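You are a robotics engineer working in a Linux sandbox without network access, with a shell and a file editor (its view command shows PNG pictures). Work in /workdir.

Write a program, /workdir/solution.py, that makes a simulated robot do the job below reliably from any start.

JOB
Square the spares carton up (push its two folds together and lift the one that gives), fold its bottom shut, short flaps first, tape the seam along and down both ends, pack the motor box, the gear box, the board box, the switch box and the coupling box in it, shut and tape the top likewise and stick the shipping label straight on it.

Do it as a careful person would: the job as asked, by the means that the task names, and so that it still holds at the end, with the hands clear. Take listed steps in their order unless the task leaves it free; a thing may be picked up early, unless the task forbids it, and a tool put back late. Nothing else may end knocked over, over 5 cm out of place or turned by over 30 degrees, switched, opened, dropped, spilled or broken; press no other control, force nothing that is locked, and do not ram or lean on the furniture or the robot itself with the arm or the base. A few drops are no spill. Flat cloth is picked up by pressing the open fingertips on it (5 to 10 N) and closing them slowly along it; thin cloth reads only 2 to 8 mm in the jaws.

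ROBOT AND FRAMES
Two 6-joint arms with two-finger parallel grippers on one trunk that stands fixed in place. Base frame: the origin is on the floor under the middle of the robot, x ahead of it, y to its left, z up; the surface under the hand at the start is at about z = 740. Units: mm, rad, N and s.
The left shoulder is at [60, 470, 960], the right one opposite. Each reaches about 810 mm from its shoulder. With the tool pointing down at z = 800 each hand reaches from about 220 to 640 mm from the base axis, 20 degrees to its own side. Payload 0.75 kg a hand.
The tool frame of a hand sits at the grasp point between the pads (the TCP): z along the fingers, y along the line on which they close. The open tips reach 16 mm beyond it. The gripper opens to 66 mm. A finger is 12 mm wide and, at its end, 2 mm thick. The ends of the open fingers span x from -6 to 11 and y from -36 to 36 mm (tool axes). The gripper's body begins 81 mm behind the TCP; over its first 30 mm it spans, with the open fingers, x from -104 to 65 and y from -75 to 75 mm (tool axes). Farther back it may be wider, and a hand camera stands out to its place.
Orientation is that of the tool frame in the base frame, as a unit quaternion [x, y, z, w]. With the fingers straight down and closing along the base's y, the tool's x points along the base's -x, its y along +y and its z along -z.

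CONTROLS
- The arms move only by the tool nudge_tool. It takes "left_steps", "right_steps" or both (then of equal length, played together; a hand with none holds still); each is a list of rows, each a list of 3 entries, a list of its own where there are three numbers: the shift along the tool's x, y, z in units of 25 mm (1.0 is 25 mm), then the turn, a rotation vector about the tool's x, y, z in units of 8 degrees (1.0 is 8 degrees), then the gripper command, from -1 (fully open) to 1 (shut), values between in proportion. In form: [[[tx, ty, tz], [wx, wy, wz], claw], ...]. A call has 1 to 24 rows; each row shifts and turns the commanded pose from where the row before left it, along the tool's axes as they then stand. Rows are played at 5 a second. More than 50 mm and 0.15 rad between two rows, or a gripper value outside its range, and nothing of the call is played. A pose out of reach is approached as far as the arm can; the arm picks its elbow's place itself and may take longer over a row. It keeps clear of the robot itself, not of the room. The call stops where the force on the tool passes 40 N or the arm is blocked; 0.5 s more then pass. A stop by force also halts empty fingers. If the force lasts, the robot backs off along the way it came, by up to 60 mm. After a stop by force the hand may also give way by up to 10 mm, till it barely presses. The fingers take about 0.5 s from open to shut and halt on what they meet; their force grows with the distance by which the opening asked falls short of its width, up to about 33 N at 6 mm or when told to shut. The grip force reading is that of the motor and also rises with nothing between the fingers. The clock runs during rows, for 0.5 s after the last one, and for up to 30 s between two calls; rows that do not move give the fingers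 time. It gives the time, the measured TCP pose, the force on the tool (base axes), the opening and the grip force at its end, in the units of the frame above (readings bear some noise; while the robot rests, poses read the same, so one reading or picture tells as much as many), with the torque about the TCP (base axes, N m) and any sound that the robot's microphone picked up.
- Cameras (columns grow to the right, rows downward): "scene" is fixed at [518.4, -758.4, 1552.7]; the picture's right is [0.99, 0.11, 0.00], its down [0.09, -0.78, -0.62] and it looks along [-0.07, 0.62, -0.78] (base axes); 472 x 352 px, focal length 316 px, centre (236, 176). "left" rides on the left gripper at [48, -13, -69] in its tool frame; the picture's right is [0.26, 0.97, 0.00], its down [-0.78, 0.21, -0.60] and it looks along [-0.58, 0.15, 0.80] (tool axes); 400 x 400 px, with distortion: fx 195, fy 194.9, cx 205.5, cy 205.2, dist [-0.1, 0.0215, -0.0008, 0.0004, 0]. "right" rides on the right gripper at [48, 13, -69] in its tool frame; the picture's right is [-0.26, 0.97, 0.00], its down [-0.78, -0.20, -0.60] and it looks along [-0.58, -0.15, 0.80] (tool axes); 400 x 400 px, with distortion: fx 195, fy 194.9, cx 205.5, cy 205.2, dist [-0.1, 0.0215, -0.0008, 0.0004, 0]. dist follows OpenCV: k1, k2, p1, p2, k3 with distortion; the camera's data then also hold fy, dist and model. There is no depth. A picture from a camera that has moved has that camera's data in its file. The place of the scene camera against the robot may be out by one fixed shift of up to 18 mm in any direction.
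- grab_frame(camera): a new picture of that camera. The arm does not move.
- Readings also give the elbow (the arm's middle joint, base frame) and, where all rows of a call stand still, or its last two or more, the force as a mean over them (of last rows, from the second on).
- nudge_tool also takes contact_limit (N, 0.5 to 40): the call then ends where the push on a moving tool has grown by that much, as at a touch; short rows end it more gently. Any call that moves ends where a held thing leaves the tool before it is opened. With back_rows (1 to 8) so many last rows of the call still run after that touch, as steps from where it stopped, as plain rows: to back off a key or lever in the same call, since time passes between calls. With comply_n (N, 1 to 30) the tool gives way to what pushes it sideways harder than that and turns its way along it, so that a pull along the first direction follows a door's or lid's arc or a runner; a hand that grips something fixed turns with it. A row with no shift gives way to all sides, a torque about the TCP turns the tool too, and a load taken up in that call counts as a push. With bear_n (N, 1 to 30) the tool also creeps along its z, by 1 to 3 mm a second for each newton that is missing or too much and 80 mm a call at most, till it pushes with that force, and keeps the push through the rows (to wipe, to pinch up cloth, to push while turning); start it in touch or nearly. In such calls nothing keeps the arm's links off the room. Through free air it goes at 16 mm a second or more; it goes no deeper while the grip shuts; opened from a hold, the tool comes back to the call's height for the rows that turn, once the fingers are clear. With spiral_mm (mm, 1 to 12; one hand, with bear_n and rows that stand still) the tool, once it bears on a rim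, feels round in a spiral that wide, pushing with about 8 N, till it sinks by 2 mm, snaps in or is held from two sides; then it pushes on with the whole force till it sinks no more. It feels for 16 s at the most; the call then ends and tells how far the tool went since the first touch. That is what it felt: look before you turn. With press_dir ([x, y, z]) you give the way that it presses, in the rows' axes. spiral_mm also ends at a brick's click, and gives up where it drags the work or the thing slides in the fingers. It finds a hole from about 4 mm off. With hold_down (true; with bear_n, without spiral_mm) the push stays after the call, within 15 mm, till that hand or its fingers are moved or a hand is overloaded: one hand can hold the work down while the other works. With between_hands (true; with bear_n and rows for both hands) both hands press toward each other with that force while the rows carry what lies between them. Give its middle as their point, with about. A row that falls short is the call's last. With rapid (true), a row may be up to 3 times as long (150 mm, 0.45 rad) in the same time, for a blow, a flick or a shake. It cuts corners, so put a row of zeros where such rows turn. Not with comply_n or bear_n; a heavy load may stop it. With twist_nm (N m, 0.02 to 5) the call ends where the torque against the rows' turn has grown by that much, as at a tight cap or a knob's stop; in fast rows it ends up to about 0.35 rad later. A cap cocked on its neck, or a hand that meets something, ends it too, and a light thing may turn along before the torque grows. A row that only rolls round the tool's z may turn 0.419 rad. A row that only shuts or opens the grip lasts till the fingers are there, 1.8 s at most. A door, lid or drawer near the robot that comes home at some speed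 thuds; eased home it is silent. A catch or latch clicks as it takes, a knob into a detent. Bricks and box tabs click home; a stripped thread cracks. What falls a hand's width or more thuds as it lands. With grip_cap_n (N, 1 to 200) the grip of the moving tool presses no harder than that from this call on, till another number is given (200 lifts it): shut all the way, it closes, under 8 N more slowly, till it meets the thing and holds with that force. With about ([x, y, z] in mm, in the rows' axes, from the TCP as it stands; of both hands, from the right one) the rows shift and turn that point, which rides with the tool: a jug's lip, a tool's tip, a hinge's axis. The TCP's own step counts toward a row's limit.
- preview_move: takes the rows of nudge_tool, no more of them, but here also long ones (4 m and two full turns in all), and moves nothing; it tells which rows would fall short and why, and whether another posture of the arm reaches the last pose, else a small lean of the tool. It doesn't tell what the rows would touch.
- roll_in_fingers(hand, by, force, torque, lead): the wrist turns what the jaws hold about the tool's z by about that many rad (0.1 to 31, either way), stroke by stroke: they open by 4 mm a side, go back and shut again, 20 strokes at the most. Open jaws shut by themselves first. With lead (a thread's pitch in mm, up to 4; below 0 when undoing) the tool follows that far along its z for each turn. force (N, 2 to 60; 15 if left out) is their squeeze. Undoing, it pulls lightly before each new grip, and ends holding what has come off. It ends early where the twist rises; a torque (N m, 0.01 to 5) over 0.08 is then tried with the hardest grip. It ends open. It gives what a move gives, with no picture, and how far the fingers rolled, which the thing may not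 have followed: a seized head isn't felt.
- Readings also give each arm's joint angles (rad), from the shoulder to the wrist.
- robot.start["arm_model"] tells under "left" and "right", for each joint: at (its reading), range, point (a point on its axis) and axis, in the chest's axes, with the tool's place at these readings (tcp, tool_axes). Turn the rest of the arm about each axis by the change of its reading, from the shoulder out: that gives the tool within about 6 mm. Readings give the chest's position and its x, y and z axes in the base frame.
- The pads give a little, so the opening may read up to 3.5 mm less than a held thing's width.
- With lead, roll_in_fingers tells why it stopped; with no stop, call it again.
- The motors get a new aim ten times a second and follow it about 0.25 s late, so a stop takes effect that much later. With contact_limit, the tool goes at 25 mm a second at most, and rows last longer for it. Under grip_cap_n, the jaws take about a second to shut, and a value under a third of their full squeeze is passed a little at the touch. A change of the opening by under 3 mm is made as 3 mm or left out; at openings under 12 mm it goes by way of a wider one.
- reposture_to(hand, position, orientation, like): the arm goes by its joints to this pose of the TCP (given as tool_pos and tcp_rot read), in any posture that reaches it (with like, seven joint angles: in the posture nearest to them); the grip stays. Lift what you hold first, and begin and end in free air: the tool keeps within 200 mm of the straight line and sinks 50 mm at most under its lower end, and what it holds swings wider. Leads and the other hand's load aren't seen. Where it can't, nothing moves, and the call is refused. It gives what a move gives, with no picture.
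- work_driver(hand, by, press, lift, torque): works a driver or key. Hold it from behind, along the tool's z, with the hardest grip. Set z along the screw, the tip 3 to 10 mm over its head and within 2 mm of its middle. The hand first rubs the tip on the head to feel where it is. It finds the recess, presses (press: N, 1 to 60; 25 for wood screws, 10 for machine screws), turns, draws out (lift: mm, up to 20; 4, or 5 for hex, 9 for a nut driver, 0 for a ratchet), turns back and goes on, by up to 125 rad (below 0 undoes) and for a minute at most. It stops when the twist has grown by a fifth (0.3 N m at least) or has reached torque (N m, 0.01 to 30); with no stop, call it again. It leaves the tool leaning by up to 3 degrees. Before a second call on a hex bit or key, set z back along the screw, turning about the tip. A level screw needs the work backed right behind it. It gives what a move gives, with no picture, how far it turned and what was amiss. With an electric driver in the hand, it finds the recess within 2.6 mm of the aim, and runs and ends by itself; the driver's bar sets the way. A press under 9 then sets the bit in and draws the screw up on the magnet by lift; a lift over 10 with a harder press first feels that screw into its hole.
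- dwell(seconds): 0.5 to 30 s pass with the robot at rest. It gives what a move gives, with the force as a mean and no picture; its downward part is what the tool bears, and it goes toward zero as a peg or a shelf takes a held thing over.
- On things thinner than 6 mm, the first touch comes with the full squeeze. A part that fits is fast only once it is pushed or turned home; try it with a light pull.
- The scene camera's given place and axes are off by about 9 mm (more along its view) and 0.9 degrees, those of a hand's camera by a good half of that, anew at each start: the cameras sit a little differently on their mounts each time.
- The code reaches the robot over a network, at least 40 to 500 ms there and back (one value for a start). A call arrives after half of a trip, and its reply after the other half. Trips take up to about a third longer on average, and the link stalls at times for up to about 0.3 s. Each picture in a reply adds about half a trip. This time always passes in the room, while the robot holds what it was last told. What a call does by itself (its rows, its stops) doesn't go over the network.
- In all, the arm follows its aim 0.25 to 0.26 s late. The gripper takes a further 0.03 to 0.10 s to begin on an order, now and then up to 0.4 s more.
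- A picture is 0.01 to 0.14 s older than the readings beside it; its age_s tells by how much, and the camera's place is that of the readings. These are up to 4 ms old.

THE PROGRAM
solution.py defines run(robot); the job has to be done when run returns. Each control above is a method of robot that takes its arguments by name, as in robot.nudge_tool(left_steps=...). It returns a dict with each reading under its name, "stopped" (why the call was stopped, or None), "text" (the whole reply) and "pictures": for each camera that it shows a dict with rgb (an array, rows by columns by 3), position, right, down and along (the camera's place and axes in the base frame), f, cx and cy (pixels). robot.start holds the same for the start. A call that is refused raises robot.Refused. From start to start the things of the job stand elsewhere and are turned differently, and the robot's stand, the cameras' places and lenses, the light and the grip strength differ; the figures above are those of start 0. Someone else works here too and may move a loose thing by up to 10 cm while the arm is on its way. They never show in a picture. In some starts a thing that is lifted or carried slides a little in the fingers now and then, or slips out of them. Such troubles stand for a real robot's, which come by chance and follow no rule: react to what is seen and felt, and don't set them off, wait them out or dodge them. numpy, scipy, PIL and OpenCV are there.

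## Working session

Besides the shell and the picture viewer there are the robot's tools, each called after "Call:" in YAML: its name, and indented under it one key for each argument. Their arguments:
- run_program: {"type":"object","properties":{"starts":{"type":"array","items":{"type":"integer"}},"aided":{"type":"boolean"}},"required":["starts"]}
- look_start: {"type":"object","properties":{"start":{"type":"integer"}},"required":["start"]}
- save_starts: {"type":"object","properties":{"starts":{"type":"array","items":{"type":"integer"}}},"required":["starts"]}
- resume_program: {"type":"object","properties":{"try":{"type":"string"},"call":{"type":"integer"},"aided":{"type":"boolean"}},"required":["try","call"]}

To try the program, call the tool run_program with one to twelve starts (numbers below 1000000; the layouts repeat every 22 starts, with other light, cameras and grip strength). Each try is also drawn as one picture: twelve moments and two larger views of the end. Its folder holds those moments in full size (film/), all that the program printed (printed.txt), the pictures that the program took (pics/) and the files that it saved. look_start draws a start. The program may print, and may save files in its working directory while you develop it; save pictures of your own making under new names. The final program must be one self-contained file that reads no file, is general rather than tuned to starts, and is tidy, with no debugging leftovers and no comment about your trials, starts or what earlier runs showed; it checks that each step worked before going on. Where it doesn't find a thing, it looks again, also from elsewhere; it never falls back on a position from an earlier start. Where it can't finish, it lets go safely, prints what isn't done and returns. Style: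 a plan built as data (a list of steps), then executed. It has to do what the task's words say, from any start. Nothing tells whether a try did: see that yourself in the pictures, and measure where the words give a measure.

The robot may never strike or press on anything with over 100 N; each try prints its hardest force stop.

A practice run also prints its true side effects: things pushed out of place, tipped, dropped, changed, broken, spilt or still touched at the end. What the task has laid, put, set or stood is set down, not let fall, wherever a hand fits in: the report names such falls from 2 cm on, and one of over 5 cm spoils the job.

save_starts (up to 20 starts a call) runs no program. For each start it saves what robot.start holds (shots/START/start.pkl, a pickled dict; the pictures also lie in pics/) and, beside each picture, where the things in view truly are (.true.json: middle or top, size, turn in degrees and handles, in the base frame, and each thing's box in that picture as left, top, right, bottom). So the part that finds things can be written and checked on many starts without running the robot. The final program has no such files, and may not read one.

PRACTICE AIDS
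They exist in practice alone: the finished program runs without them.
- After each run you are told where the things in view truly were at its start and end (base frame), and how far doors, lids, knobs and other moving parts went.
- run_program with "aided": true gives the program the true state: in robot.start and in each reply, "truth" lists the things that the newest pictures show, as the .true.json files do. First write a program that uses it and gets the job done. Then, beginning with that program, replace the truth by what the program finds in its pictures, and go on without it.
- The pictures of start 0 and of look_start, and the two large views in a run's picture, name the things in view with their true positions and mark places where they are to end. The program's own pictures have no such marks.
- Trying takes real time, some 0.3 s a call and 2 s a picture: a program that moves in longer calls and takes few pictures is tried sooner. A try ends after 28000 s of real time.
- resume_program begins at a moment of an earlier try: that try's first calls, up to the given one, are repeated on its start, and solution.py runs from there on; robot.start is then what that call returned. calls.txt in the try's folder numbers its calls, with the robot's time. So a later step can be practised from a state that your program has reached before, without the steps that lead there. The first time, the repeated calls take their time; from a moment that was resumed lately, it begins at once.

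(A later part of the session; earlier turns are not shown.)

```bash
cd /workdir && cat src/a_geometry.py src/b_things.py
```

```text
"""Erect, tape, pack, close and label the spares carton with two arms.

Lengths are in mm. Joint angles are in rad, all other angles in degrees.
A pose is (position, axes), with the frame's axes as the columns of a matrix.
"""
import copy
import itertools
from dataclasses import dataclass, replace

import cv2
import numpy as np
from scipy.ndimage import map_coordinates, uniform_filter1d
from scipy.optimize import least_squares
from scipy.spatial.transform import Rotation

HANDS = ('left', 'right')
OTHER = {'left': 'right', 'right': 'left'}
TABLE = 740.0
UP = np.array([0.0, 0.0, 1.0])
SIGNS = np.array(list(itertools.product((-1.0, 1.0), repeat=3)))
LATTICE = np.array(list(itertools.product((-1.0, 0.0, 1.0), repeat=3)))


class Failed(Exception):
    """A step did not have the result it should have."""


class Slipped(Failed):
    """A held thing has left the fingers."""


# ---------------------------------------------------------------- geometry

def vec(*values):
    return np.array(values, float)


def norm(v):
    return float(np.linalg.norm(v))


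def unit(v):
    return np.asarray(v, float) / norm(v)


def cross(a, b):
    return vec(a[1] * b[2] - a[2] * b[1], a[2] * b[0] - a[0] * b[2], a[0] * b[1] - a[1] * b[0])


def sin(degrees):
    return np.sin(np.radians(degrees))


def cos(degrees):
    return np.cos(np.radians(degrees))


def heading(yaw, dip=0.0):
    """Unit vector along the compass angle yaw, pointing down by dip."""
    return vec(cos(yaw) * cos(dip), sin(yaw) * cos(dip), -sin(dip))


def bearing(v):
    return float(np.degrees(np.arctan2(v[1], v[0])))


def ramp(value, zero, one):
    return np.clip((value - zero) / (one - zero), 0, 1)


def turn(axis, rad):
    """Rotation about coordinate axis 0, 1 or 2; rad may be an array."""
    i, j = (axis + 1) % 3, (axis + 2) % 3
    m = np.zeros(np.shape(rad) + (3, 3))
    m[..., axis, axis] = 1
    m[..., i, i] = m[..., j, j] = np.cos(rad)
    m[..., j, i] = np.sin(rad)
    m[..., i, j] = -m[..., j, i]
    return m


def yawed(yaw):
    return turn(2, np.radians(yaw))


def spin(rotation_vector):
    return cv2.Rodrigues(np.array(rotation_vector, float))[0]


def spin_of(axes):
    return Rotation.from_matrix(axes).as_rotvec()


def axes_zx(z, x):
    z = unit(z)
    x = unit(x - z * (x @ z))
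    return np.column_stack([x, cross(z, x), z])


def axes_zy(z, y):
    z = unit(z)
    y = unit(y - z * (y @ z))
    return np.column_stack([cross(y, z), y, z])


def compose(a, b):
    return a[0] + a[1] @ b[0], a[1] @ b[1]


def invert(a):
    return -a[1].T @ a[0], a[1].T


def shifted(pose, shift):
    return (pose[0] + shift,) + tuple(pose[1:])


def between(a, b, stride, swing):
    """Poses from a (left out) to b, at most stride mm and swing rad apart."""
    return blend(a, b, step_count(a, b, stride, swing))


def step_count(a, b, stride, swing):
    need = max(norm(b[0] - a[0]) / stride, norm(spin_of(a[1].T @ b[1])) / swing)
    return max(1, int(np.ceil(need - 1e-6)))


def blend(a, b, count):
    twist = spin_of(a[1].T @ b[1])
    return [(a[0] + (b[0] - a[0]) * t, a[1] @ spin(twist * t))
            for t in np.arange(1, count + 1) / count]


def block(centre, axes, size):
    """A cuboid as four rows: its centre and its three half edges."""
    return np.vstack([centre, (axes * np.asarray(size, float) / 2).T])


def corners(blocks):
    blocks = np.asarray(blocks)
    return blocks[..., :1, :] + SIGNS @ blocks[..., 1:, :]


def room_to_blocks(balls, blocks):
    """Distance of each ball (x, y, z, radius) from the nearest block."""
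    blocks = np.asarray(blocks)
    half = np.linalg.norm(blocks[:, 1:], axis=2)
    edges = blocks[:, 1:] / half[..., None]
    along = (balls[..., :3] @ edges.reshape(-1, 3).T).reshape(balls.shape[:-1] + half.shape)
    out = np.abs(along - np.einsum('nij,nj->ni', edges, blocks[:, 0])) - half
    distance = np.linalg.norm(np.maximum(out, 0), axis=-1) + np.minimum(out.max(-1), 0)
    return distance.min(-1) - balls[..., 3]


def room_between(blocks, others):
    """Distance between two sets of blocks, going by points spread over them."""
    def spread(parts):
        points = np.asarray(parts)[:, :1] + LATTICE @ np.asarray(parts)[:, 1:]
        return np.insert(points.reshape(-1, 3), 3, 0, axis=1)
    return min(room_to_blocks(spread(blocks), others).min(),
               room_to_blocks(spread(others), blocks).min())


def room_to_balls(balls, others):
    """Distance of each ball from the nearest of the other balls."""
    a, b = balls[..., :3], others[:, :3]
    square = (a * a).sum(-1)[..., None] + (b * b).sum(-1) - 2 * a @ b.T
    return (np.sqrt(np.maximum(square, 0)) - others[:, 3]).min(-1) - balls[..., 3]


# -------------------------------------------------------------- kinematics

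SHOULDER = {'left': vec(60, 470, 960), 'right': vec(60, -470, 960)}
MIRROR = {'left': vec(-1, 1, 1, -1, 1, -1), 'right': np.ones(6)}
CAMERA = {'left': vec(48, -13, -69), 'right': vec(48, 13, -69)}
UPPER_ARM, FOREARM, HAND_LENGTH, CRANK = 305.9, 300.0, 199.7, 0.1974
REACH = 600.0
LOWEST = vec(-3.054, -1.815, 0.035, -3.054, -1.833, -3.054)
HIGHEST = vec(3.054, 1.222, 3.107, 3.054, 2.199, 3.054)
TOOL_IN_WRIST = np.array([[0, 0, 1.0], [0, 1, 0], [-1, 0, 0]])
OPEN, SHUT = 66.0, 0.0
TIP = 16.0
FINGER_SHAPE = vec(-1.6, 8.3, 0, 2, -24.8, 21.4, 6.4, 29.4)
PLATFORM = block(vec(-120, 0, 783), np.eye(3), (600, 1400, 100))


def joints(reading, hand):
    angles = reading[f'{hand}_joint angles']
    return vec(*angles[:2], *angles[3:]) * MIRROR[hand]


def links(hand, q):
    """Tool position and axes, elbow, wrist and joint axes; q may be a stack of postures."""
    q = np.asarray(q, float)
    waist = turn(2, q[..., 0])
    elbow = SHOULDER[hand] + (waist @ turn(1, q[..., 1] + CRANK))[..., 2] * UPPER_ARM
    forearm = waist @ turn(1, q[..., 1] + q[..., 2] - np.pi / 2)
    wrist = elbow + forearm[..., 0] * FOREARM
    rolled = forearm @ turn(0, q[..., 3])
    axes = rolled @ turn(1, q[..., 4]) @ turn(0, q[..., 5]) @ TOOL_IN_WRIST
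    hinges = (waist[..., 2], waist[..., 1], waist[..., 1], forearm[..., 0], rolled[..., 1],
              axes[..., 2])
    return wrist + axes[..., 2] * HAND_LENGTH, axes, elbow, wrist, hinges


def forward(hand, q):
    return links(hand, q)[:2]


def inverse(hand, pose, flipped):
    """Joint angles for a tool pose, and how far the wrist is from the shoulder."""
    wrist = pose[0] - pose[1][:, 2] * HAND_LENGTH - SHOULDER[hand]
    span = norm(wrist)
    length = np.clip(span, 20, UPPER_ARM + FOREARM - 1e-6)
    slope = np.arctan2(np.hypot(wrist[0], wrist[1]), wrist[2])
    inner = np.arccos((UPPER_ARM ** 2 + length ** 2 - FOREARM ** 2) / (2 * UPPER_ARM * length))
    outer = np.arccos((FOREARM ** 2 + length ** 2 - UPPER_ARM ** 2) / (2 * FOREARM * length))
    waist, shoulder = np.arctan2(wrist[1], wrist[0]), slope - inner - CRANK
    elbow = slope + outer - shoulder
    rest = (turn(2, waist) @ turn(1, shoulder + elbow - np.pi / 2)).T @ pose[1] @ TOOL_IN_WRIST.T
    side = -1 if flipped else 1
    bend = side * np.arccos(np.clip(rest[0, 0], -1, 1))
    roll = np.arctan2(side * rest[1, 0], -side * rest[2, 0])
    twist = np.arctan2(side * rest[0, 1], side * rest[0, 2])
    return vec(waist, shoulder, elbow, roll, bend, twist), span


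def follow(hand, poses, flipped, offset):
    """Postures along straight moves through the poses, and about how many mm they have to spare."""
    fine = [poses[0]] + [p for a, b in zip(poses, poses[1:]) for p in between(a, b, 30, 0.15)]
    path, spans = zip(*(inverse(hand, pose, flipped) for pose in fine))
    path = np.array(path)
    jump = np.abs(np.diff(path, axis=0)).max(initial=0)
    read = path - offset
    spare = min((read - LOWEST).min() - 0.03, (HIGHEST - read).min() - 0.03,
                np.abs(read[:, 4]).min() - 0.12, 0.8 - jump)
    return path, min(spare * 200, REACH - max(spans))


def joint_torques(hand, q, forces):
    """Joint torques (N m) of forces given as (point, force, number of joints that bear it)."""
    _, _, elbow, wrist, hinges = links(hand, q)
    pivots = [SHOULDER[hand]] * 2 + [elbow] + [wrist] * 3
    torque = np.zeros(6)
    for point, force, count in forces:
        for j in range(count):
            torque[j] += cross(point - pivots[j], force) @ hinges[j] / 1000
    return torque


def hand_balls(hand, gap):
    """The gripper as balls in its tool frame; the first FINGER_BALLS are the fingers."""
    balls = []
    for z, side in itertools.product((13, 4, -6, -18, -32, -46, -62), (-1, 1)):
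        share = min(1, (TIP - z) / 64)
        radius = 1 + 10 * share
        spread = (6 + 22 * share if z > -55 else 19) - radius
        balls += [(x + 1, side * (gap / 2 + 6 * share + radius), z, radius + 1)
                  for x in (-spread, 0, spread)]
    balls += [(x, y, -91, 15) for x in (-7, 7) for y in np.linspace(-63, 63, 7)]
    balls += [(-8, 0, -122, 28), (-8, 0, -150, 28), (0, 0, -180, 26), (0, 0, -200, 28),
              (-45, 0, -115, 20), (-62, 0, -110, 21), (-82, 0, -107, 27),
              (30, CAMERA[hand][1], -84, 9), (49, CAMERA[hand][1], -75, 14)]
    return np.array(balls, float)


FINGER_BALLS = 42
FOREARM_BALLS = np.array([(0.12, 36), (0.25, 38), (0.38, 30), (0.5, 26), (0.62, 26), (0.75, 30),
                          (0.88, 36), (1, 40)])
UPPER_ARM_BALLS = np.array([(0.15, 36), (0.3, 36), (0.45, 36), (0.6, 36), (0.75, 36), (0.9, 40)])


def arm_balls(hand, q, on_tool):
    """The whole arm as balls in the base frame, beginning with the balls on_tool."""
    position, axes, elbow, wrist, _ = (np.asarray(part) for part in links(hand, q))
    centres = [position[..., None, :] + on_tool[:, :3] @ np.swapaxes(axes, -1, -2)]
    for start, end, balls in ((wrist, elbow, FOREARM_BALLS),
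                              (elbow, SHOULDER[hand], UPPER_ARM_BALLS)):
        centres.append(start[..., None, :] + balls[:, :1] * (end - start)[..., None, :])
    centres = np.concatenate(centres, axis=-2)
    radii = np.concatenate([on_tool[:, 3], FOREARM_BALLS[:, 1], UPPER_ARM_BALLS[:, 1]])
    radii = np.broadcast_to(radii[:, None], centres.shape[:-1] + (1,))
    return np.concatenate([centres, radii], axis=-1)


def touching(point, normal, axes, gap, across=0.0):
    """Waypoint that sets the fingers' end (across: along the jaws' line) on a face."""
    corner = np.interp(axes[:, 0] @ normal, (-0.2, 0.2), FINGER_SHAPE[1::-1])
    return point - axes @ vec(corner, across, TIP), axes, gap


def pushing(waypoint, force):
    return tuple(waypoint[:3]) + (force,)


def force_of(waypoint):
    return waypoint[3] if len(waypoint) > 3 else np.zeros(3)


def drawn_back(waypoint, distance, gap):
    return waypoint[0] - waypoint[1][:, 2] * distance, waypoint[1], gap


# ------------------------------------------------------------------ things

BOXES = {'motor box': ('blue', (92, 48, 46)), 'gear box': ('yellow', (62, 50, 32)),
         'board box': ('green', (75, 50, 22)), 'switch box': ('red', (56, 40, 26)),
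         'coupling box': ('white', (56, 38, 30))}
LENGTH, WIDTH, BOARD, FLAP = 240.0, 170.0, 4.0, 86.0
LONG_CREASE, SHORT_CREASE = 50.5, 46.5
SIDES = ('left', 'right', 'front', 'back')
FEEDER_SIZE, LABEL_SIZE, LABEL_AHEAD = (118, 120, 75), (114, 76), 25.0


@dataclass
class Carton:
    """The carton as a tube with a flap at either end of each wall.

    Its axes run toward the left (short) wall, toward the front (long) wall and along the tube,
    toward the upper flaps. The flaps' angles are in the order of SIDES; 90 is shut.
    """
    centre: np.ndarray
    axes: np.ndarray
    opening: float = 90.0
    upper: tuple = (0, 0, 0, 0)
    lower: tuple = (0, 0, 0, 0)

    @classmethod
    def lying(cls, x, y, yaw, opening):
        """Lying on the long wall whose middle is at (x, y); yaw points to its left."""
        left = heading(yaw)
        rise = UP * sin(opening) - left * cos(opening)
        centre = vec(x, y, TABLE + BOARD) + rise * WIDTH / 2
        return cls(centre, np.column_stack([left, -UP, cross(UP, left)]), opening)

    @classmethod
    def standing(cls, x, y, yaw, opening=90.0, upper=(0, 0, 0, 0), shut_below=False):
        height = LONG_CREASE + (1 if shut_below else FLAP + 1)
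        return cls(vec(x, y, TABLE + height), yawed(yaw), opening, tuple(upper),
                   (90 * shut_below,) * 4)

    @property
    def yaw(self):
        return bearing(self.axes[:, 0])

    @property
    def shut_below(self):
        return any(self.lower)

    def wall(self, side):
        """Middle of a wall's inner face, its outward normal, direction, length and half height."""
        left, front, _ = self.axes.T
        across = front * sin(self.opening) + left * cos(self.opening)
        if side in ('left', 'right'):
            sign = 1 if side == 'left' else -1
            outward = sign * (left * sin(self.opening) - front * cos(self.opening))
            return self.centre + sign * left * LENGTH / 2, outward, across, WIDTH, SHORT_CREASE
        sign = 1 if side == 'front' else -1
        return self.centre + sign * across * WIDTH / 2, sign * front, left, LENGTH, LONG_CREASE

    def blocks(self):
        """The four walls, then the upper and the lower flaps."""
        walls, flaps, axis = [], {1: [], -1: []}, self.axes[:, 2]
        for side, upper, lower in zip(SIDES, self.upper, self.lower):
            middle, outward, along, length, half = self.wall(side)
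            walls.append([middle + outward * BOARD / 2, along * length / 2, axis * half,
                          outward * BOARD / 2])
            for end, angle in ((1, upper), (-1, lower)):
                radial = end * axis * cos(angle) - outward * sin(angle)
                face = outward * cos(angle) + end * axis * sin(angle)
                crease = middle + outward * BOARD / 2 + end * axis * (half - sin(angle))
                flaps[end].append([crease + radial * FLAP / 2, along * (length / 2 - 3),
                                   radial * FLAP / 2, face * BOARD / 2])
        return np.array(walls + flaps[1] + flaps[-1])

    def opened(self, opening):
        """The same tube with another opening and its back wall where it is."""
        other = replace(self, opening=opening)
        return replace(other, centre=self.centre + self.wall('back')[0] - other.wall('back')[0])

    def folded(self, **angles):
        return replace(self, upper=tuple(angles.get(s, a) for s, a in zip(SIDES, self.upper)))

    def at(self, left, front, above):
        """A point given along the carton's axes, from the middle of its shut upper face."""
        return self.centre + self.axes @ vec(left, front, above + LONG_CREASE + 1)

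    def flap(self, side, angle, along, radius):
        """A point inside an upper flap, with the flap's radial, normal and crease directions."""
        middle, outward, crease, _, half = self.wall(side)
        axis = self.axes[:, 2]
        radial = axis * cos(angle) - outward * sin(angle)
        point = middle + outward * BOARD / 2 + axis * half + crease * along + radial * radius
        return point, radial, outward * cos(angle) + axis * sin(angle), crease

    def pinch(self, side, angle, along, lean, gap=SHUT, radius=70):
        """Waypoint that holds a flap by its faces; the hand leans along the crease."""
        point, radial, _, crease = self.flap(side, angle, along, radius)
        return point, axes_zx(-radial * cos(lean) - crease * sin(lean), crease), gap

    def press(self, side, angle, along, radius, axes, gap=SHUT, across=0.0):
        """Waypoint with a fingertip that holds a flap at a fold angle against its spring."""
        point, radial, normal, _ = self.flap(side, angle, along, radius)
        spring = self.wall(side)[3] * (0.65 + 0.006 * angle) / radius * (angle >= 0)
        return pushing(touching(point + normal * BOARD / 2, normal, axes, gap, across),
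                       -spring * (normal + 0.4 * cos(angle) * radial))

    def stroke(self, side, angle, along, lean, tilt, gap, radius=56, finger=1):
        """Waypoint with the hand as in a pinch at angle tilt and one fingertip on the flap.

        finger is 1 for the one that such a pinch has outside the flap, -1 for the other.
        """
        axes = self.pinch(side, tilt, along, lean)[1]
        outer = np.sign(axes[:, 1] @ self.flap(side, tilt, along, radius)[2])
        return self.press(side, angle, along, radius, axes, gap, finger * outer * gap / 2)


def box_block(size, x, y, yaw, floor=TABLE):
    return block(vec(x, y, floor + size[2] / 2), yawed(yaw), size)


def label_block(x, y, yaw):
    """The label on its feeder; yaw points from the free end to the feeder's back."""
    return box_block(LABEL_SIZE + (0.4,), x, y, yaw, TABLE + FEEDER_SIZE[2])


def feeder_block(x, y, yaw):
    return box_block(FEEDER_SIZE, *(vec(x, y, 0) + heading(yaw) * LABEL_AHEAD)[:2], yaw)


# The tape gun's frame: x from the handle to the roller, z along the roll's axle.
GUN_HEIGHT = 29.0
ROLL, ROLLER = vec(38, 7.5, 0), vec(141.5, -50.5, 0)
HANDLE = block(vec(-89, -17, 0), np.eye(3), (128, 22, 32))
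ROUNDED_HANDLE = np.array([HANDLE[0] + vec(64, 4 + 7 * cos(a), 9 + 7 * sin(a)) * signs
                           for a in (0, 45, 90) for signs in itertools.product((-1, 1), repeat=3)])
HUB = np.array([ROLL + heading(a) * 37 + UP * 26 for a in range(0, 360, 15)])
GUN_BALLS = np.array(
    [(*ROLLER[:2], z, 12) for z in (-14, 0, 14)]
    + [(*(ROLL + heading(a) * 40)[:2], z, 15) for a in range(0, 360, 30) for z in (-12, 12)]
    + [(x, -17, 0, 16) for x in np.linspace(-140, -30, 7)]
    + [(x, y, z, 10) for x, y in ((128, -22), (110, -35), (110, -10)) for z in (-18, 18)], float)


def gun_lying(x, y, yaw):
    return vec(x, y, TABLE + GUN_HEIGHT), yawed(yaw)


def gun_red_parts(pose):
    return [pose[0] + part @ pose[1].T for part in (ROUNDED_HANDLE, HUB)]


def gun_blocks(pose):
    parts = (HANDLE, block(ROLL, np.eye(3), (110, 110, 58)),
             block(vec(122, -32, 0), np.eye(3), (64, 62, 58)))
    return [np.vstack([pose[0] + pose[1] @ part[0], part[1:] @ pose[1].T]) for part in parts]
```

```bash
cd /workdir && cat src/f_arms.py src/g_bench.py src/h_prepare.py
```

```text
# ------------------------------------------------------------------ motion

ROWS, ROW_SHIFT, ROW_TURN = 24, 49.5, 0.149
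STIFFNESS = vec(76, 160, 220, 45, 42, 12)
GRAVITY = vec(0, 0, -9.81)
STRAIGHT_WRIST = 0.25
TRAVEL_ROOM = 22.0
TABLE_TOP = block(vec(700, -200, TABLE - 50), np.eye(3), (1000, 2200, 100))
NOTHING = np.zeros((0, 4))
UPRIGHT = (False,)


def joint_path(hand, route):
    """Postures along a route of postures, at most one row apart."""
    path = [route[0]]
    for a, b in zip(route, route[1:]):
        position, axes = forward(hand, np.linspace(a, b, 13))
        shift = np.linalg.norm(np.diff(position, axis=0), axis=1).max()
        twist = np.linalg.norm(np.diff(axes, axis=0), axis=(1, 2)).max() / np.sqrt(2)
        count = int(np.ceil(max(12 * shift / 46, 12 * twist / 0.14, np.abs(b - a).max() / 0.2)))
        path += list(np.linspace(a, b, count + 1)[1:])


class Arm:
    """One arm's aim, what it holds, and the commands that get it there despite sag and friction."""

    def __init__(self, hand, aim):
        self.hand, self.aim, self.gap = hand, aim, OPEN
        self.sense, self.bias = np.zeros(6), np.zeros(6)
        self.command, self.command_known = forward(hand, aim), False
        self.force = np.zeros(3)
        self.hold(NOTHING)

    def hold(self, balls, mass=0.0, middle=np.zeros(3), contact=vec(0, 0, TIP)):
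        """Say what the hand holds, and with which point it pushes; all in the tool frame."""
        self.held, self.mass, self.middle, self.contact = balls, mass, middle, contact

    @property
    def pose(self):
        return forward(self.hand, self.aim)

    @property
    def waypoint(self):
        return self.pose + (self.gap, self.force)

    @property
    def flipped(self):
        return self.aim[4] < 0

    def balls(self, postures, gap):
        return arm_balls(self.hand, postures, np.vstack([self.held, hand_balls(self.hand, gap)]))

    def order(self, q, offset):
        """Take q as the aim; gives the joint angles to command for it."""
        self.sense = np.clip(self.sense + (q - self.aim) / 0.004, -1, 1)
        self.aim = q
        position, axes, elbow, wrist, _ = links(self.hand, q)
        own = joint_torques(self.hand, q, [
            (0.3 * SHOULDER[self.hand] + 0.7 * elbow, 0.8 * GRAVITY, 2),
            ((elbow + wrist) / 2, 0.75 * GRAVITY, 3), (wrist + axes[:, 2] * 75, 0.85 * GRAVITY, 6)])
        load = joint_torques(self.hand, q, [(position + axes @ self.middle, self.mass * GRAVITY, 6),
                                            (position + axes @ self.contact, -self.force, 6)])
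        sag = own * vec(0, 0.0028, 0.0027, 0.017, 0.004, 0) + load / STIFFNESS
        friction = vec(0.0047, 0.0032 + 0.0012 * abs(own[1]), 0.008, 0.002, 0.0016, 0.005)
        command = q - offset - sag - self.bias + friction * self.sense
        command[2] = max(command[2], CRANK + 0.2)
        return command

    def row(self, q, gap, force, offset):
        """The row of nudge_tool that leads toward a posture, an opening and a push."""
        self.force = force
        shift, axes = compose(invert(self.command), forward(self.hand, self.order(q, offset)))
        shift, twist = (np.round(step * limit / max(limit, norm(step)), 6)
                        for step, limit in ((shift, ROW_SHIFT), (spin_of(axes), ROW_TURN)))
        self.command, self.gap = compose(self.command, (shift, spin(twist))), gap
        return [(shift / 25).tolist(), (twist / np.radians(8)).tolist(), float(1 - 2 * gap / OPEN)]


class Rig:
    """The robot in true coordinates.

    A waypoint is (position, axes, opening of the fingers), and may have a force to push with.
    """

    def __init__(self, robot):
        self.robot, self.reading = robot, robot.start
        self.calibration = Calibration(robot.start)
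        self.arms = {hand: Arm(hand, joints(robot.start, hand)) for hand in HANDS}
        self.things = {'table': [TABLE_TOP], 'platform': [PLATFORM]}
        self.random = np.random.default_rng(1)
        self.heard = ''

    def posture(self, hand):
        return joints(self.reading, hand) + self.calibration.offset[hand]

    def pose(self, hand):
        return forward(hand, self.posture(hand))

    def gap(self, hand):
        return self.reading[f'{hand}_finger_gap']

    def lag(self, hand):
        """How far the point with which the tool pushes is from where it should be."""
        arm, (position, axes) = self.arms[hand], self.pose(hand)
        return position - arm.pose[0] + (axes - arm.pose[1]) @ arm.contact

    def look(self, camera, shrink=1):
        self.reading = {**self.reading, **self.robot.grab_frame(camera=camera)}
        view = self.calibration.place(View(self.reading, camera, shrink))
        for hand, arm in self.arms.items():
            view.hide_balls(arm.balls(self.posture(hand), SHUT)[:len(arm.held)], 8)
        return view

    def call(self, control, hands, **arguments):
        """Use a control that moves; after a stop, the arms carry on from where they are."""
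        try:
            self.reading = getattr(self.robot, control)(**arguments)
            self.heard += self.reading.get('heard') or ''
            trouble = self.reading['stopped']
            if not trouble and 'out of reach' in self.reading['text']:
                trouble = 'a pose was out of reach'
        except self.robot.Refused as refusal:
            trouble = f'refused: {refusal}'
        if trouble:
            for hand in hands:
                arm = self.arms[hand]
                arm.aim, arm.force = self.posture(hand), np.zeros(3)
                arm.sense, arm.bias = np.zeros(6), np.zeros(6)
                arm.command, arm.command_known = forward(hand, joints(self.reading, hand)), False
            raise (Slipped if 'left the tool' in trouble else Failed)(trouble)

    def play(self, stages, **options):
        """Run each hand through its list of (posture, opening, force), one row for each."""
        for first in range(0, min(map(len, stages.values())), ROWS):
            rows = {f'{hand}_steps': [self.arms[hand].row(*state, self.calibration.offset[hand])
                                      for state in stage[first:first + ROWS]]
                    for hand, stage in stages.items()}
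            self.call('nudge_tool', stages, **rows, **options)

    def reposture(self, hand, q):
        arm = self.arms[hand]
        command = arm.order(q, self.calibration.offset[hand])
        arm.command, arm.command_known = forward(hand, command), True
        self.call('reposture_to', [hand], hand=hand, position=arm.command[0].tolist(),
                  orientation=Rotation.from_matrix(arm.command[1]).as_quat().tolist(),
                  like=np.insert(command * MIRROR[hand], 2, 0).tolist())

    def together(self, paths, stride=36.0, swing=0.12, **options):
        """Straight moves through each hand's waypoints, at most stride mm and swing rad a row."""
        if not all(map(len, paths.values())):
            return
        paths = {hand: [self.arms[hand].waypoint] + list(points) for hand, points in paths.items()}
        counts = np.max([[max(step_count(a, b, stride, swing),
                              int(2.4 * norm(force_of(b) - force_of(a)) / stride))
                          for a, b in zip(points, points[1:])] for points in paths.values()], axis=0)
        stages = {hand: [] for hand in paths}
        for hand, points in paths.items():
            flipped = self.arms[hand].flipped
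            if follow(hand, points, flipped, self.calibration.offset[hand])[1] < -6:
                raise Failed(f'the {hand} arm cannot follow its way')
            for a, b, count in zip(points, points[1:], counts):
                gaps = np.linspace(a[2] if min(a[2], b[2]) >= 12 else b[2], b[2], count + 1)
                forces = np.linspace(force_of(a), force_of(b), count + 1)
                postures = [inverse(hand, pose, flipped)[0] for pose in blend(a, b, count)]
                stages[hand] += zip(postures, gaps[1:], forces[1:])
        self.play(stages, **options)

    def move(self, hand, points, stride=36.0, swing=0.12, **options):
        self.together({hand: points}, stride, swing, **options)

    def shift(self, hand, shift, stride=36.0):
        self.move(hand, [shifted(self.arms[hand].waypoint[:3], shift)], stride)

    def grip(self, hand, gap, **options):
        arm = self.arms[hand]
        self.play({hand: [(arm.aim, gap, arm.force)] * 2}, **options)

    def settle(self, hand):
        """In free air, take out what is left of the arm's error."""
        arm = self.arms[hand]
        aim, arm.aim = arm.aim, self.posture(hand)
        arm.bias = arm.bias + arm.aim - aim
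        self.play({hand: [(aim, arm.gap, arm.force)] * 2})

    def room(self, hand, postures, gap, touched=(), without=()):
        """The arm's clearance in each posture; fingers and load may be touching some things."""
        arm, other = self.arms[hand], self.arms[OTHER[hand]]
        balls = arm.balls(postures, gap)
        room = np.full(balls.shape[:-1], 200.0)
        if 'arm' not in without:
            room = room_to_balls(balls, other.balls(other.aim, other.gap))
        tool = np.s_[..., :-len(FOREARM_BALLS) - len(UPPER_ARM_BALLS)]
        room[tool] = np.minimum(room, room_to_balls(balls, np.array([[*SHOULDER[hand], 110]])))[tool]
        for first, names in ((0, set(self.things) - set(touched)),
                             (len(arm.held) + FINGER_BALLS, set(self.things) & set(touched))):
            blocks = [part for name in names - set(without) for part in self.things[name]]
            if blocks:
                room[..., first:] = np.minimum(room[..., first:],
                                               room_to_blocks(balls[..., first:, :], blocks))
        return room.min(-1)

    def path_through(self, hand, points, flips):
        """Postures through the waypoints with the handier of the wrist's two ways, and the slack."""
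        aim, offset = self.arms[hand].aim, self.calibration.offset[hand]
        return max((follow(hand, points, flipped, offset) for flipped in flips),
                   key=lambda way: min(way[1], 20) - np.abs(way[0][0] - aim).sum() / 2)

    def ease(self, hand, points, touched=(), without=('arm',), flips=(False, True)):
        """The margin, in mm, by which an arm can follow waypoints clear of everything."""
        path, slack = self.path_through(hand, points, flips)
        if slack < 0:
            return slack
        gap = max(point[2] for point in points)
        return min(slack, self.room(hand, path, gap, touched, without).min())

    def route(self, hand, goal, gap):
        """Postures of a free way: the straight one, ever higher ones, then ones that swerve."""
        ends = np.array([self.arms[hand].aim, goal])
        room_at_ends = self.room(hand, ends, gap)
        lift, inset = vec(0, -1, 0, 0, 0, 0), vec(1, 1, 3, 1, 1, 1) / 10
        lifts = sorted(itertools.product((0, 0.12, 0.25, 0.45), repeat=2), key=sum)
        least, best_vias, best_path = np.inf, None, None
        for attempt in range(400):
            if attempt < len(lifts):
                vias = np.linspace(*(ends + np.outer(lifts[attempt], lift)), 3)
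            else:
                swerve = self.random.normal(size=(3, 6)) * vec(3, 2, 3, 5, 4, 5) * [[1], [3], [1]]
                vias = np.clip(best_vias + swerve * self.random.uniform(0.05, 0.5) / 10,
                               LOWEST + inset, HIGHEST - inset)
            path = joint_path(hand, [ends[0], *vias, goal])
            away = np.abs(path[:, None] - ends).max(2)
            need = np.minimum(TRAVEL_ROOM, (room_at_ends - 2 + 40 * away).min(1))
            lack = (need - self.room(hand, path, gap)).max() + 100 * (path < LOWEST).any()
            if lack <= 0:
                return path
            if lack + len(path) / 10 < least:
                least, best_vias, best_path = lack + len(path) / 10, vias, path
        if least - len(best_path) / 10 > TRAVEL_ROOM / 2:
            raise Failed(f'no free way for the {hand} arm')
        return best_path

    def travel(self, hand, goal, gap):
        """Go to a posture by a free way; rows cannot straighten the wrist, so repostures do that."""
        arm = self.arms[hand]
        path, stage = self.route(hand, goal, gap), []
        arm.bias, arm.force = np.zeros(6), np.zeros(3)
        if not arm.command_known:
            self.reposture(hand, arm.aim)
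        bent = np.abs(path[:, 4]) > STRAIGHT_WRIST
        bent[[0, -1]] = True
        for i in np.flatnonzero(bent)[1:]:
            if bent[i - 1] and path[i - 1, 4] * path[i, 4] > 0:
                stage.append((path[i], gap, arm.force))
            else:
                self.play({hand: stage})
                self.reposture(hand, path[i])
                stage = []
        self.play({hand: stage + [(goal, gap, arm.force)]})

    def enter(self, hand, points, flips=(False, True)):
        """Go to the first of the waypoints, in a posture from which the others can be followed."""
        path, slack = self.path_through(hand, points, flips)
        if slack < -5:
            raise Failed(f'out of the {hand} arm\'s reach')
        self.travel(hand, path[0], points[0][2])


# --------------------------------------------------------------- the bench

UNSEEN = [block(vec(600, -200, TABLE + 40), np.eye(3), (800, 2200, 80)),
          block(vec(880, -400, TABLE + 140), np.eye(3), (400, 900, 280))]


def looking(hand, eye, target, roll=0.0):
    """Waypoint with the hand's camera at eye and the target seen clear of the fingers."""
    axes = axes_zx(target - eye, SHOULDER[hand] - eye - UP * 300) @ turn(2, roll)
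    axes = axes @ turn(1, 0.44) @ turn(0, -CAMERA[hand][1] / 83)
    return eye - axes @ CAMERA[hand], axes, OPEN


def shade(balls, eye, points):
    """The share of the points that the balls hide from an eye."""
    rays, offsets = points - eye, balls[:, :3] - eye
    along = offsets @ (rays / np.linalg.norm(rays, axis=1, keepdims=True)).T
    return ((offsets ** 2).sum(1)[:, None] - along ** 2 < (balls[:, 3:] + 12) ** 2).any(0).mean()


def nearer_hand(point):
    return min(HANDS, key=lambda hand: norm(point[:2] - SHOULDER[hand][:2]))


class Bench(Rig):
    """The robot together with what it has seen of the things on the table."""

    def __init__(self, robot):
        super().__init__(robot)
        self.things['unseen'] = UNSEEN
        self.carton = self.gun = self.gun_home = self.gun_grip = self.label = self.site = None
        self.depth = self.clear = None
        self.stacks, self.gun_aside = [0.0, 0.0], 0.0

    def put_carton(self, carton):
        self.carton, self.things['carton'] = carton, list(carton.blocks())

    def put_gun(self, place):
        self.gun, self.things['gun'] = place, gun_blocks(gun_lying(*place))

    def put_label(self, place):
        self.label, self.things['feeder'] = place, [feeder_block(*place), label_block(*place)]

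    def loose(self, without=()):
        """The blocks of what stands on the table."""
        return [part for name, blocks in self.things.items() for part in blocks
                if name not in ('table', 'platform', 'unseen', *without)]

    def rest(self, hand):
        """Move an arm aside, to where it hides little of the carton from the scene camera."""
        arm, side = self.arms[hand], np.sign(SHOULDER[hand][1])
        points = (corners(self.things['carton']).reshape(-1, 3) if self.carton
                  else np.insert(GRID[30:90:10, 120:240:10].reshape(-1, 2), 2, TABLE, axis=1))
        postures = [vec(side * waist, -0.45, 1.9, 0, 1.2, 0) for waist in (-0.1, 0.25, 0.6, 0.95)]
        eye = self.calibration.scene[0]
        goal = min(postures, key=lambda q: shade(arm.balls(q, OPEN), eye, points) + side * q[0] / 30)
        if np.abs(goal - arm.aim).max() > 0.15:
            self.travel(hand, goal, OPEN)

    def make_way(self, hand, points):
        """Send the other arm aside if it is near where this one is to go."""
        path = self.path_through(hand, points, (False, True))[0]
        if self.room(hand, path, OPEN, without=self.things).min() < 70:
            self.rest(OTHER[hand])

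    def peek(self, target, height=300.0, hand=None, toward=None):
        """A hand camera's view of a point from above."""
        hand = hand or nearer_hand(target)
        toward = unit((SHOULDER[hand] - target) * (1, 1, 0)) if toward is None else toward
        for back, higher in itertools.product(range(80, 600, 60), (0, 60)):
            point = looking(hand, target + UP * (height + higher) + toward * back, target)
            if self.ease(hand, [point], flips=(False,)) > 15:
                self.make_way(hand, [point])
                self.enter(hand, [point], (False,))
                return self.look(hand)
        raise Failed('no place to look from')

    def sight_of(self, view, name, colour):
        """The evidence for a thing in a view, with all other known things hidden."""
        others = self.loose([name])
        if others:
            view.hide_pieces(list(corners(others)), 2)
        return Sight.of(view, colour)

    def see_carton(self, make, guess, spread, free_hands=HANDS, views=()):
        """Find the carton as make(values); where the view is poor, look again and from elsewhere."""
        guess, spread = vec(*guess), vec(*spread)
        centre, views = make(guess).centre, list(views)
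        for attempt in range(3):
            if attempt == 1:
                for hand in free_hands:
                    self.rest(hand)
                views += [self.look(hand, 2) for hand in HANDS if hand not in free_hands
                          and not len(self.arms[hand].held)
                          and norm(self.pose(hand)[0] - centre) < 330]
            if attempt == 2:
                views += [self.peek(centre, 260, hand) for hand in free_hands[-1:]]
            sights = [self.sight_of(view, 'carton', 'brown')
                      for view in views + [self.look('scene')]]
            wider = spread * np.where(np.arange(len(spread)) < 3, 1 + attempt, 1)
            match = locate(lambda v: corners(make(v).blocks()), guess, wider, sights)
            doubt = np.diag(np.linalg.inv(match.information + np.diag(wider ** -2))) ** 0.5
            last_word = attempt >= 1 + bool(free_hands)
            if match.good(0.7 - 0.05 * attempt, 45) and doubt[:3].max() < 1.2 + 3 * last_word:
                self.put_carton(make(match.values))
                return match.values
        raise Failed('the carton does not show where or as it should be')

    def see_box(self, name, views, reach):
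        """Look for a box in the views, within reach of where it was; True if it is found."""
        allowed = (self.depth > 0) & ~cells_near(self.loose([name]), 3)
        if self.gun is not None:
            allowed &= ~cells_near(gun_blocks(gun_lying(*self.gun)), 30)
        if name in self.things:
            allowed &= cells_near(self.things[name], reach)
        found = find_box(name, views, allowed, any_way_up=reach > 200)
        if found is not None:
            self.things[name] = [found]
        return found is not None


# ------------------------------------------------------ steps: preparation

def varied_postures(bench, hand, target, count):
    """Postures that all show the target to the hand's camera, yet differ in every joint."""
    toward, choices = bearing(SHOULDER[hand] - target), []
    for attempt in range(3000):
        if len(choices) > 80:
            break
        yaw, dip, distance, roll = bench.random.uniform((-75, 35, 290, -2.2),
                                                        (75, 80, 480 + attempt / 10, 2.2))
        point = looking(hand, target + heading(toward + yaw, -dip) * distance, target, roll)
        path, slack = bench.path_through(hand, [point], [bench.random.random() < 0.4])
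        if slack > 30 and bench.room(hand, path, OPEN).min() > 35:
            choices.append(path[0])
    if not choices:
        raise Failed(f'the {hand} camera cannot get near the carton')
    chosen = [bench.arms[hand].aim]
    for _ in range(count):
        def merit(q):
            differences = np.abs(np.array(chosen) - q) * vec(2, 1, 1, 1, 1.5, 0.8)
            novelty = np.linalg.norm(differences[1:], axis=1).min(initial=1.8)
            return novelty - 0.5 * np.abs(q - chosen[-1]).max()
        chosen.append(max(choices, key=merit))
    return chosen[1:]


def calibrate(bench):
    """Learn the errors of the joints and cameras from several views of the flat carton."""
    for hand in HANDS:
        bench.rest(hand)
    try:
        flat = find_flat_carton([bench.look('scene')])
    except Failed:
        flat = find_flat_carton([bench.peek(vec(450, -330, TABLE), 350), bench.look('scene')])
        bench.rest('right')
    bench.put_carton(Carton.lying(*flat, FLAT_OPENING))
    views = []
    for hand in HANDS:
        for q in varied_postures(bench, hand, bench.carton.centre, 5):
            bench.travel(hand, q, OPEN)
            views.append(bench.look(hand))
        bench.rest(hand)
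    views.append(bench.look('scene'))
    if norm((find_flat_carton(views[-1:]) - flat) * (1, 1, 3)) > 8:
        raise Failed('the carton was moved meanwhile')
    calibration = copy.copy(bench.calibration)
    flat = calibration.solve(views, flat)
    for hand, arm in bench.arms.items():
        arm.aim = arm.aim + calibration.offset[hand] - bench.calibration.offset[hand]
    bench.calibration = calibration
    bench.put_carton(Carton.lying(*flat, FLAT_OPENING))


def survey(bench):
    """Find the table's edges, the tape gun, the label and the boxes."""
    y, views = bench.carton.centre[1], [bench.look('scene')]
    targets = {'right': [(450, y - 560), (520, y - 250)], 'left': [(560, y + 250), (480, 170)]}
    for spread in (0, 90):
        for hand, places in targets.items():
            for place in places:
                target = vec(*(place + bench.random.uniform(-spread, spread, 2)), TABLE)
                views.append(bench.peek(target, hand=hand))
            bench.rest(hand)
        missing = take_stock(bench, views)
        if not missing:
            del bench.things['unseen']
            return
    raise Failed('not found: ' + ', '.join(missing))


def take_stock(bench, views):
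    """Enter what the views show into the bench; gives the names of what they do not show."""
    for name in ('gun', 'feeder', *BOXES):
        bench.things.pop(name, None)
    bare = top_view(views, 'table', 0)
    bench.depth = table_depth(bare)
    bench.things['leaflet'] = find_leaflet(views, bare, bench.depth)
    gun = find_gun(views, bench.depth > 0)
    if gun is not None:
        bench.put_gun(gun)
        bench.gun_home = gun
    label = find_label(views, (bench.depth > 10) & ~cells_near(bench.loose(), 0))
    if label is not None:
        bench.put_label(label)
    for name in BOXES:
        bench.see_box(name, views, 0)
    bench.clear = (bench.depth > 0) & ((smooth(bare, 30) > 0.5) | cells_near(bench.loose(), 45))
    return [name for name in ('gun', 'feeder', *BOXES) if name not in bench.things]
```

```bash
cd /workdir && cat src/o_label.py src/y_site.py src/z_plan.py dev/x12.py dev/hook.py; cat /tmp/t54*
```

```text
# --------------------------------------------------------- steps: the label

PINCHED = 15.0


def label_grip(point, yaw, pitch, lean, roll, gap=SHUT):
    """Waypoint with the fingertips at a point of the label, which runs on along yaw and pitch."""
    onward, side = heading(yaw, pitch), heading(yaw + 90)
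    axes = axes_zy(onward * cos(lean) + side * sin(lean), cross(onward, side) * roll)
    return point - axes[:, 2] * TIP, axes, gap


def peeling_way(label, pitch, lean, roll):
    """Waypoints to the label's free end, and from there up till it is off the feeder."""
    onward = heading(label[2])
    point = label_block(*label)[0] - onward * (LABEL_SIZE[0] / 2 - PINCHED) + UP * 4 * sin(pitch)
    grip = label_grip(point, label[2], pitch, lean, roll, 34)
    return [shifted(drawn_back(grip, 45, 34), UP * 30), drawn_back(grip, 25, 34), grip] + [
        label_grip(point + onward * ahead + UP * above, label[2], steep, lean, roll)
        for ahead, above, steep in ((0, 12, max(pitch, 30)), (10, 45, 45), (25, 85, 45), (25, 140, 45))]


# ------------------------------------------------ steps: choosing the site

def site_jobs(site):
    """The work at a site, the likeliest to fail first: hand, waypoints, whether with the gun."""
    tube, box = Carton.standing(*site), Carton.standing(*site, shut_below=True)
    for carton in (box, tube):
        yield 'right', gun_way(carton, GUN_CARRIED, TAPING), True
        yield 'left', seam_hold(carton) + edge_hold(carton), False
        yield 'left', [back_flap_grip(carton)] + left_flap_way(carton) + back_flap_way(carton), False
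        yield 'right', (right_flap_way(carton.opened(54 if carton is tube else 90))
                        + right_stroke_way(carton)), False
        yield 'right', front_flap_way(carton), False


def site_ease(bench, site, floor):
    """The margin by which the carton can be worked on at a site; floor cuts it short."""
    tube, obstacles = Carton.standing(*site), bench.loose(['carton']) + [PLATFORM]
    ease = min(cell_value(bench.depth, corners(tube.blocks()[:4]).reshape(-1, 3)).min() + 10,
               room_between(tube.blocks(), obstacles) - 15,
               room_between(tube.opened(52).blocks(), obstacles))
    for hand, way, with_gun in site_jobs(site):
        if ease <= floor:
            break
        if with_gun:
            hold_gun(bench.arms[hand], GUN_CARRIED)
        ease = min(ease, bench.ease(hand, way, (), ('arm', 'carton', 'table') + ('gun',) * with_gun))
        bench.arms[hand].hold(NOTHING)
    return ease


def choose_site(bench):
    """Find the place for the standing carton with the most room and reach for all the work."""
    best, site = -150.0, vec(450, -180, 118)
    for scale in np.linspace(1, 0.1, 400):
        other = site + bench.random.normal(size=3) * scale * (40, 40, 10)
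        ease = site_ease(bench, other, best)
        if ease > best:
            best, site = ease, other
    if best < -5:
        raise Failed('no room to stand the carton')
    bench.site = site


# ---------------------------------------------------------------- the plan

def back_off(bench):
    """Let go of everything and take both hands out of the way."""
    for hand, arm in bench.arms.items():
        try:
            if len(arm.held) and bench.gap(hand) > 5:
                continue
            arm.hold(NOTHING)
            if bench.room(hand, arm.aim, OPEN) < 25:
                here = bench.pose(hand)
                bench.move(hand, [drawn_back(here, 0, max(arm.gap, 30))] * 2
                           + [shifted(drawn_back(here, 70, max(arm.gap, 30)), UP * 30)], 15)
            bench.rest(hand)
        except Failed as trouble:
            print(f'the {hand} hand could not back off: {trouble}')


@dataclass
class Step:
    purpose: str
    action: callable
    arguments: tuple = ()
    tries: int = 3


PLAN = [
    Step('calibrate the arms and cameras', calibrate),
    Step('find the things on the table', survey),
    *[Step('clear the boxes off the work place', park_box)] * len(BOXES),
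    Step('choose a site for the carton', choose_site, tries=1),
    Step('square the carton and stand it up', erect_carton),
    *[Step('fold the bottom shut', fold, tries=1)
      for fold in (fold_right_flap, fold_left_flap, fold_back_flap, fold_front_flap)],
    Step('take the tape gun', take_gun),
    *[Step('tape the bottom', part, tries=1) for part in (tape_far_end, tape_seam, tape_near_end)],
    Step('put the tape gun back', return_gun),
    Step('turn the carton over', turn_carton_over),
    *[Step(f'pack the {name}', pack_box, (name,)) for name in BOXES],
    *[Step('fold the top shut', fold, tries=1)
      for fold in (fold_right_flap, fold_left_flap, fold_back_flap, fold_front_flap)],
    Step('take the tape gun', take_gun),
    *[Step('tape the top', part, tries=1) for part in (tape_far_end, tape_seam, tape_near_end)],
    Step('put the tape gun back', return_gun),
]


def perform(bench, step):
    for _ in range(step.tries):
        try:
            step.action(bench, *step.arguments)
            return True
        except Failed as trouble:
            print(f'trouble in "{step.purpose}": {trouble}')
            back_off(bench)
    return False


def run(robot):
    bench = Bench(robot)
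    for index, step in enumerate(PLAN):
        if not perform(bench, step):
            print('not done:', '; '.join(dict.fromkeys(left.purpose for left in PLAN[index:])))
            return
    print('done')
def back_off(b): pass
def ls(b,cams=('right',)):
    for c in cams:
        x=b.robot.grab_frame(camera=c);T={t['name']:t for t in x['truth']}
        log('    snap',_N[0],c,{k:v for k,v in T.get('shipping label',{}).items() if k not in('name','box')},T.get('label feeder',{}).get('centre'),'tip',(b.pose('left')[0]+b.pose('left')[1][:,2]*16))
def t(b):
    b.rest('right');see_standing(b);c=b.carton
    roll=max((1,-1),key=lambda r:b.ease('left',peeling_way(b.label,25,0,r),['feeder']))
    w=peeling_way(b.label,25,0,roll);log('roll',roll,b.label,b.ease('left',w,['feeder']))
    b.enter('left',w);b.settle('left');ls(b,('left','scene'))
    b.move('left',w[1:3],8);b.settle('left');ls(b,('left','scene'));b.grip('left',SHUT);ls(b,('left','scene'))
    for p in w[3:]: b.move('left',[p],6,.06);ls(b,('scene',))
    ls(b,('left',))
    def lay(u,h,pitch,gap=SHUT): return label_grip(c.at(u,41,h),c.yaw+180,pitch,0,roll,gap)
    pts=[lay(-57+99*cos(a),3+99*sin(a),p) for a,p in((60,45),(50,45),(40,42),(30,38),(20,34),(10,32),(0,32))]
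    b.arms['left'].hold(np.array([[0,0,50,40],[0,0,90,40.]]))
    b.enter('left',[lay(-10,150,45)]+pts)
    e=looking('right',c.at(-150,190,70),c.at(0,41,30));log('ease',b.ease('right',[e]))
    b.enter('right',[e]);ls(b,('right','left'))
    for p in [lay(-10,110,45)]+pts: b.move('left',[p],6,.06);ls(b)
    mark(b)
    b.move('left',[lay(42,12,32,20)]*2,6);ls(b)
    b.move('left',[lay(62,20,32,20)],6);ls(b)
    b.move('left',[lay(92,40,32,20)],6);ls(b,('right','left','scene'))
PLAN[:]=[Step('t',t,tries=1)]
# ---- development hook: logs to log.txt
import sys as _sys,pickle as _pickle,traceback as _tb,time as _time,json as _json,builtins as _bi
_LOG=[];_N=[0];_B=[None];SNAP=set();START=-1;_TRUTH={};_RD={};_CMD={'left':[],'right':[]};_MOVES=[]
np.set_printoptions(precision=1,suppress=True,linewidth=200)
def log(*a): _LOG.append(' '.join(str(x) for x in a))
def print(*a): log('PRINT',*a);_bi.print(*[str(x)[:150] for x in a])
def _where():
    f=_sys._getframe(2);out=[]
    while f:
        n=f.f_code.co_name
        if n in('perform','run'): break
        if n not in('call','play','together','move','shift','_call','_look','<listcomp>','_see','inner','_tog'): out.append(f'{n}:{f.f_lineno}')
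        f=f.f_back
    return out
def _short(n): return n.replace('spares carton','').replace(' bottom flap','B').replace(' top flap','T').replace(' wall','W').strip()
def _truth(reply,what='spares'):
    T=reply.get('truth') or []
    _TRUTH.update({t['name']:t for t in T});out=[]
    for t in sorted(T,key=lambda t:t['name']):
        if what in t['name'] and 'inside' not in t['name']:
            if 'now' in t:
                if abs(t['now'])>1.5: out.append(f"{_short(t['name'])} {t['now']:.0f}")
            else: out.append(f"{_short(t['name'])} {[round(c) for c in t.get('centre',t.get('top',[]))]} y{t.get('yaw')} t{t.get('tilt')}")
    return '; '.join(out)
class _Proxy:
    def __init__(s,r): s.r=r;s.start=r.start;s.Refused=r.Refused
    def __getattr__(s,n):
        def inner(**k):
            x=getattr(s.r,n)(**k);_N[0]+=1;s.last=x
            _RD[_N[0]]={**{a:b for a,b in x.items() if a not in('pictures','arm_model')},'pictures':{c:{**p,'rgb':cv2.imencode('.png',p['rgb'])[1]} for c,p in (x.get('pictures') or {}).items()}}
            for l in x['text'].split('\n'):
                if 'heard' in l: log('   >>',l[:150],'t',x['time'])
            return x
        return inner
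def _i(v): return '('+','.join(f'{x:.0f}'.replace('-0','0') for x in v)+')'
def _est(s,h):
    a=s.arms[h];p,ax=a.pose;J=np.column_stack([joint_torques(h,a.aim,[(p+ax@a.contact,e,6)]) for e in np.eye(3)]);W=1/vec(.3,.8,1.5,.2,.2,.1)
    return a.force+np.linalg.lstsq(J*W[:,None],STIFFNESS*(a.aim-a.bias-s.posture(h))*W,rcond=None)[0]
_order0=Arm.order
def _order(s,q,o): c=_order0(s,q,o);_CMD[s.hand].append(c.copy());return c
Arm.order=_order
_call0=Rig.call
def _call(s,control,hands,**k):
    w=_where();rec={h:dict(n=_N[0]+1,hand=h,control=control,where=w[:3],cmds=_CMD[h][:],before=joints(s.reading,h),offset=s.calibration.offset[h],**copy.deepcopy({a:b for a,b in s.arms[h].__dict__.items() if a not in('held','hand')})) for h in hands}
    for h in hands: _CMD[h].clear()
    try: _call0(s,control,hands,**k)
    except Failed as e:
        log(f'#{_N[0]} STOP {w[:3]} {str(e)[:80]}',*[vec(*s.reading[h+'_contact_force']) for h in hands]);raise
    for h in hands: _MOVES.append(dict(rec[h],after=joints(s.reading,h),felt=s.reading[h+'_contact_force']))
    if not w[0].startswith(('travel','reposture')):
        log(f"#{_N[0]} t{s.reading['time']:.0f} {' '.join(w[:2] if w[0][:4] in('grip','sett','pinc') else w[:1])}",*[f"| {h[0]} lag{_i(s.lag(h))} r{np.degrees(norm(spin_of(s.pose(h)[1].T@s.arms[h].pose[1]))):.0f} g{s.gap(h):.1f} F{_i(s.arms[h].force)} est{_i(_est(s,h))} rd{norm(s.reading[h+'_contact_force']):.0f}" for h in hands])
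        if any(x.split(':')[0] in SNAP for x in w): snap(s)
Rig.call=_call
SPLIT={};CAM={}
_tog0=Rig.together
def _tog(s,paths,*a,**k):
    n=next((SPLIT[x.split(':')[0]] for x in _where() if x.split(':')[0] in SPLIT),0);L=len(next(iter(paths.values())))
    if not n: return _tog0(s,paths,*a,**k)
    for i in range(0,L,n):
        _tog0(s,{h:list(w)[i:i+n] for h,w in paths.items()},*a,**k);snap(s)
        for h in paths:
            if h in CAM: s.robot.grab_frame(camera=CAM[h])
Rig.together=_tog
def snap(s,what='spares',camera='scene'):
    x=s.robot.grab_frame(camera=camera);log(f'    snap {_N[0]}:',_truth(x,what))
_look0=Rig.look
def _look(s,camera,*a):
    v=_look0(s,camera,*a);_truth(s.robot.last);return v
Rig.look=_look
_see0=Bench.see_carton
def _see(s,make,guess,spread,*a,**k):
    try: v=_see0(s,make,guess,spread,*a,**k)
    except Failed: log(f'  #{_N[0]} see FAILED guess',vec(*guess),'| truth',_truth(s.robot.last));raise
    c=s.carton;m,o=c.wall('front')[:2];log(f'  #{_N[0]} see',vec(*guess),'->',v,'front',m+o*2,'| truth',_truth(s.robot.last));return v
Bench.see_carton=_see
_perform0=perform
def perform(bench,step):
    _B[0]=bench;t=_time.process_time();log(f"== {step.purpose} {step.arguments} call {_N[0]} t{bench.reading['time']:.0f}")
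    ok=_perform0(bench,step);log(f'   cpu {_time.process_time()-t:.0f} site',bench.site)
    mark(bench);return ok
def mark(bench):
    log('MARK',_N[0]);state={k:v for k,v in bench.__dict__.items() if k not in('robot','reading','arms','calibration','carton')}
    state.update(arms={h:a.__dict__ for h,a in bench.arms.items()},calibration=bench.calibration.__dict__,carton=bench.carton and bench.carton.__dict__,truth=dict(_TRUTH))
    _pickle.dump(state,open(f'state{_N[0]:04d}.pkl','wb'))
_run0=run
def experiment(start): pass
def run(robot):
    global START
    p=vec(*robot.start['pictures']['scene']['position']) if 'scene' in (robot.start.get('pictures') or {}) else vec(0,0,0)
    START=next((int(s) for s,q in STARTS.items() if norm(p-q)<.01),-1);log('START',START);experiment(START)
    try:
        if RESUME:
            import base64,zlib
            _N[0],state=RESUME[0],_pickle.loads(zlib.decompress(base64.b64decode(RESUME[1])));init0=Bench.__init__
            def init(b,r):
                Rig0=Calibration.__init__;Calibration.__init__=lambda *a:None;init0(b,r);Calibration.__init__=Rig0;state.pop('truth',None)
                b.calibration.__dict__.update(state.pop('calibration'))
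                for h,a in state.pop('arms').items(): b.arms[h].__dict__.update(a)
                c=state.pop('carton');b.carton=c and Carton(**c);b.__dict__.update(state);log('resumed; lags',[b.lag(h) for h in HANDS])
            Bench.__init__=init
        _run0(_Proxy(robot))
    except Exception: log(_tb.format_exc());_bi.print(_tb.format_exc()[-600:])
    finally:
        open('log.txt','w').write('\n'.join(_LOG)+'\n');_pickle.dump(_RD,open('readings.pkl','wb'));_pickle.dump(_MOVES,open('moves.pkl','wb'))
import sys;sys.path.insert(0,'/workdir/dev')
from lib import *
b=loadstate('093',358);c=b.carton
for r in(1,-1):
  for f in(False,True):
    def lay(u,h,pitch,gap=SHUT): return label_grip(c.at(u,41,h),c.yaw+180,pitch,0,r,gap)
    pts=[lay(-10,150,45)]+[lay(-57+99*cos(a),3+99*sin(a),p) for a,p in((60,45),(50,45),(40,42),(30,38),(20,34),(10,32),(0,32))]
    print(r,f,b.ease('left',peeling_way(b.label,25,0,r),['feeder'],flips=(f,)),b.ease('left',pts,['carton'],flips=(f,)))
for eye in((-150,190,70),(-100,200,100),(-170,170,90),(-200,120,100)):
    print(eye,b.ease('right',[looking('right',c.at(*eye),c.at(0,41,30))]))
```

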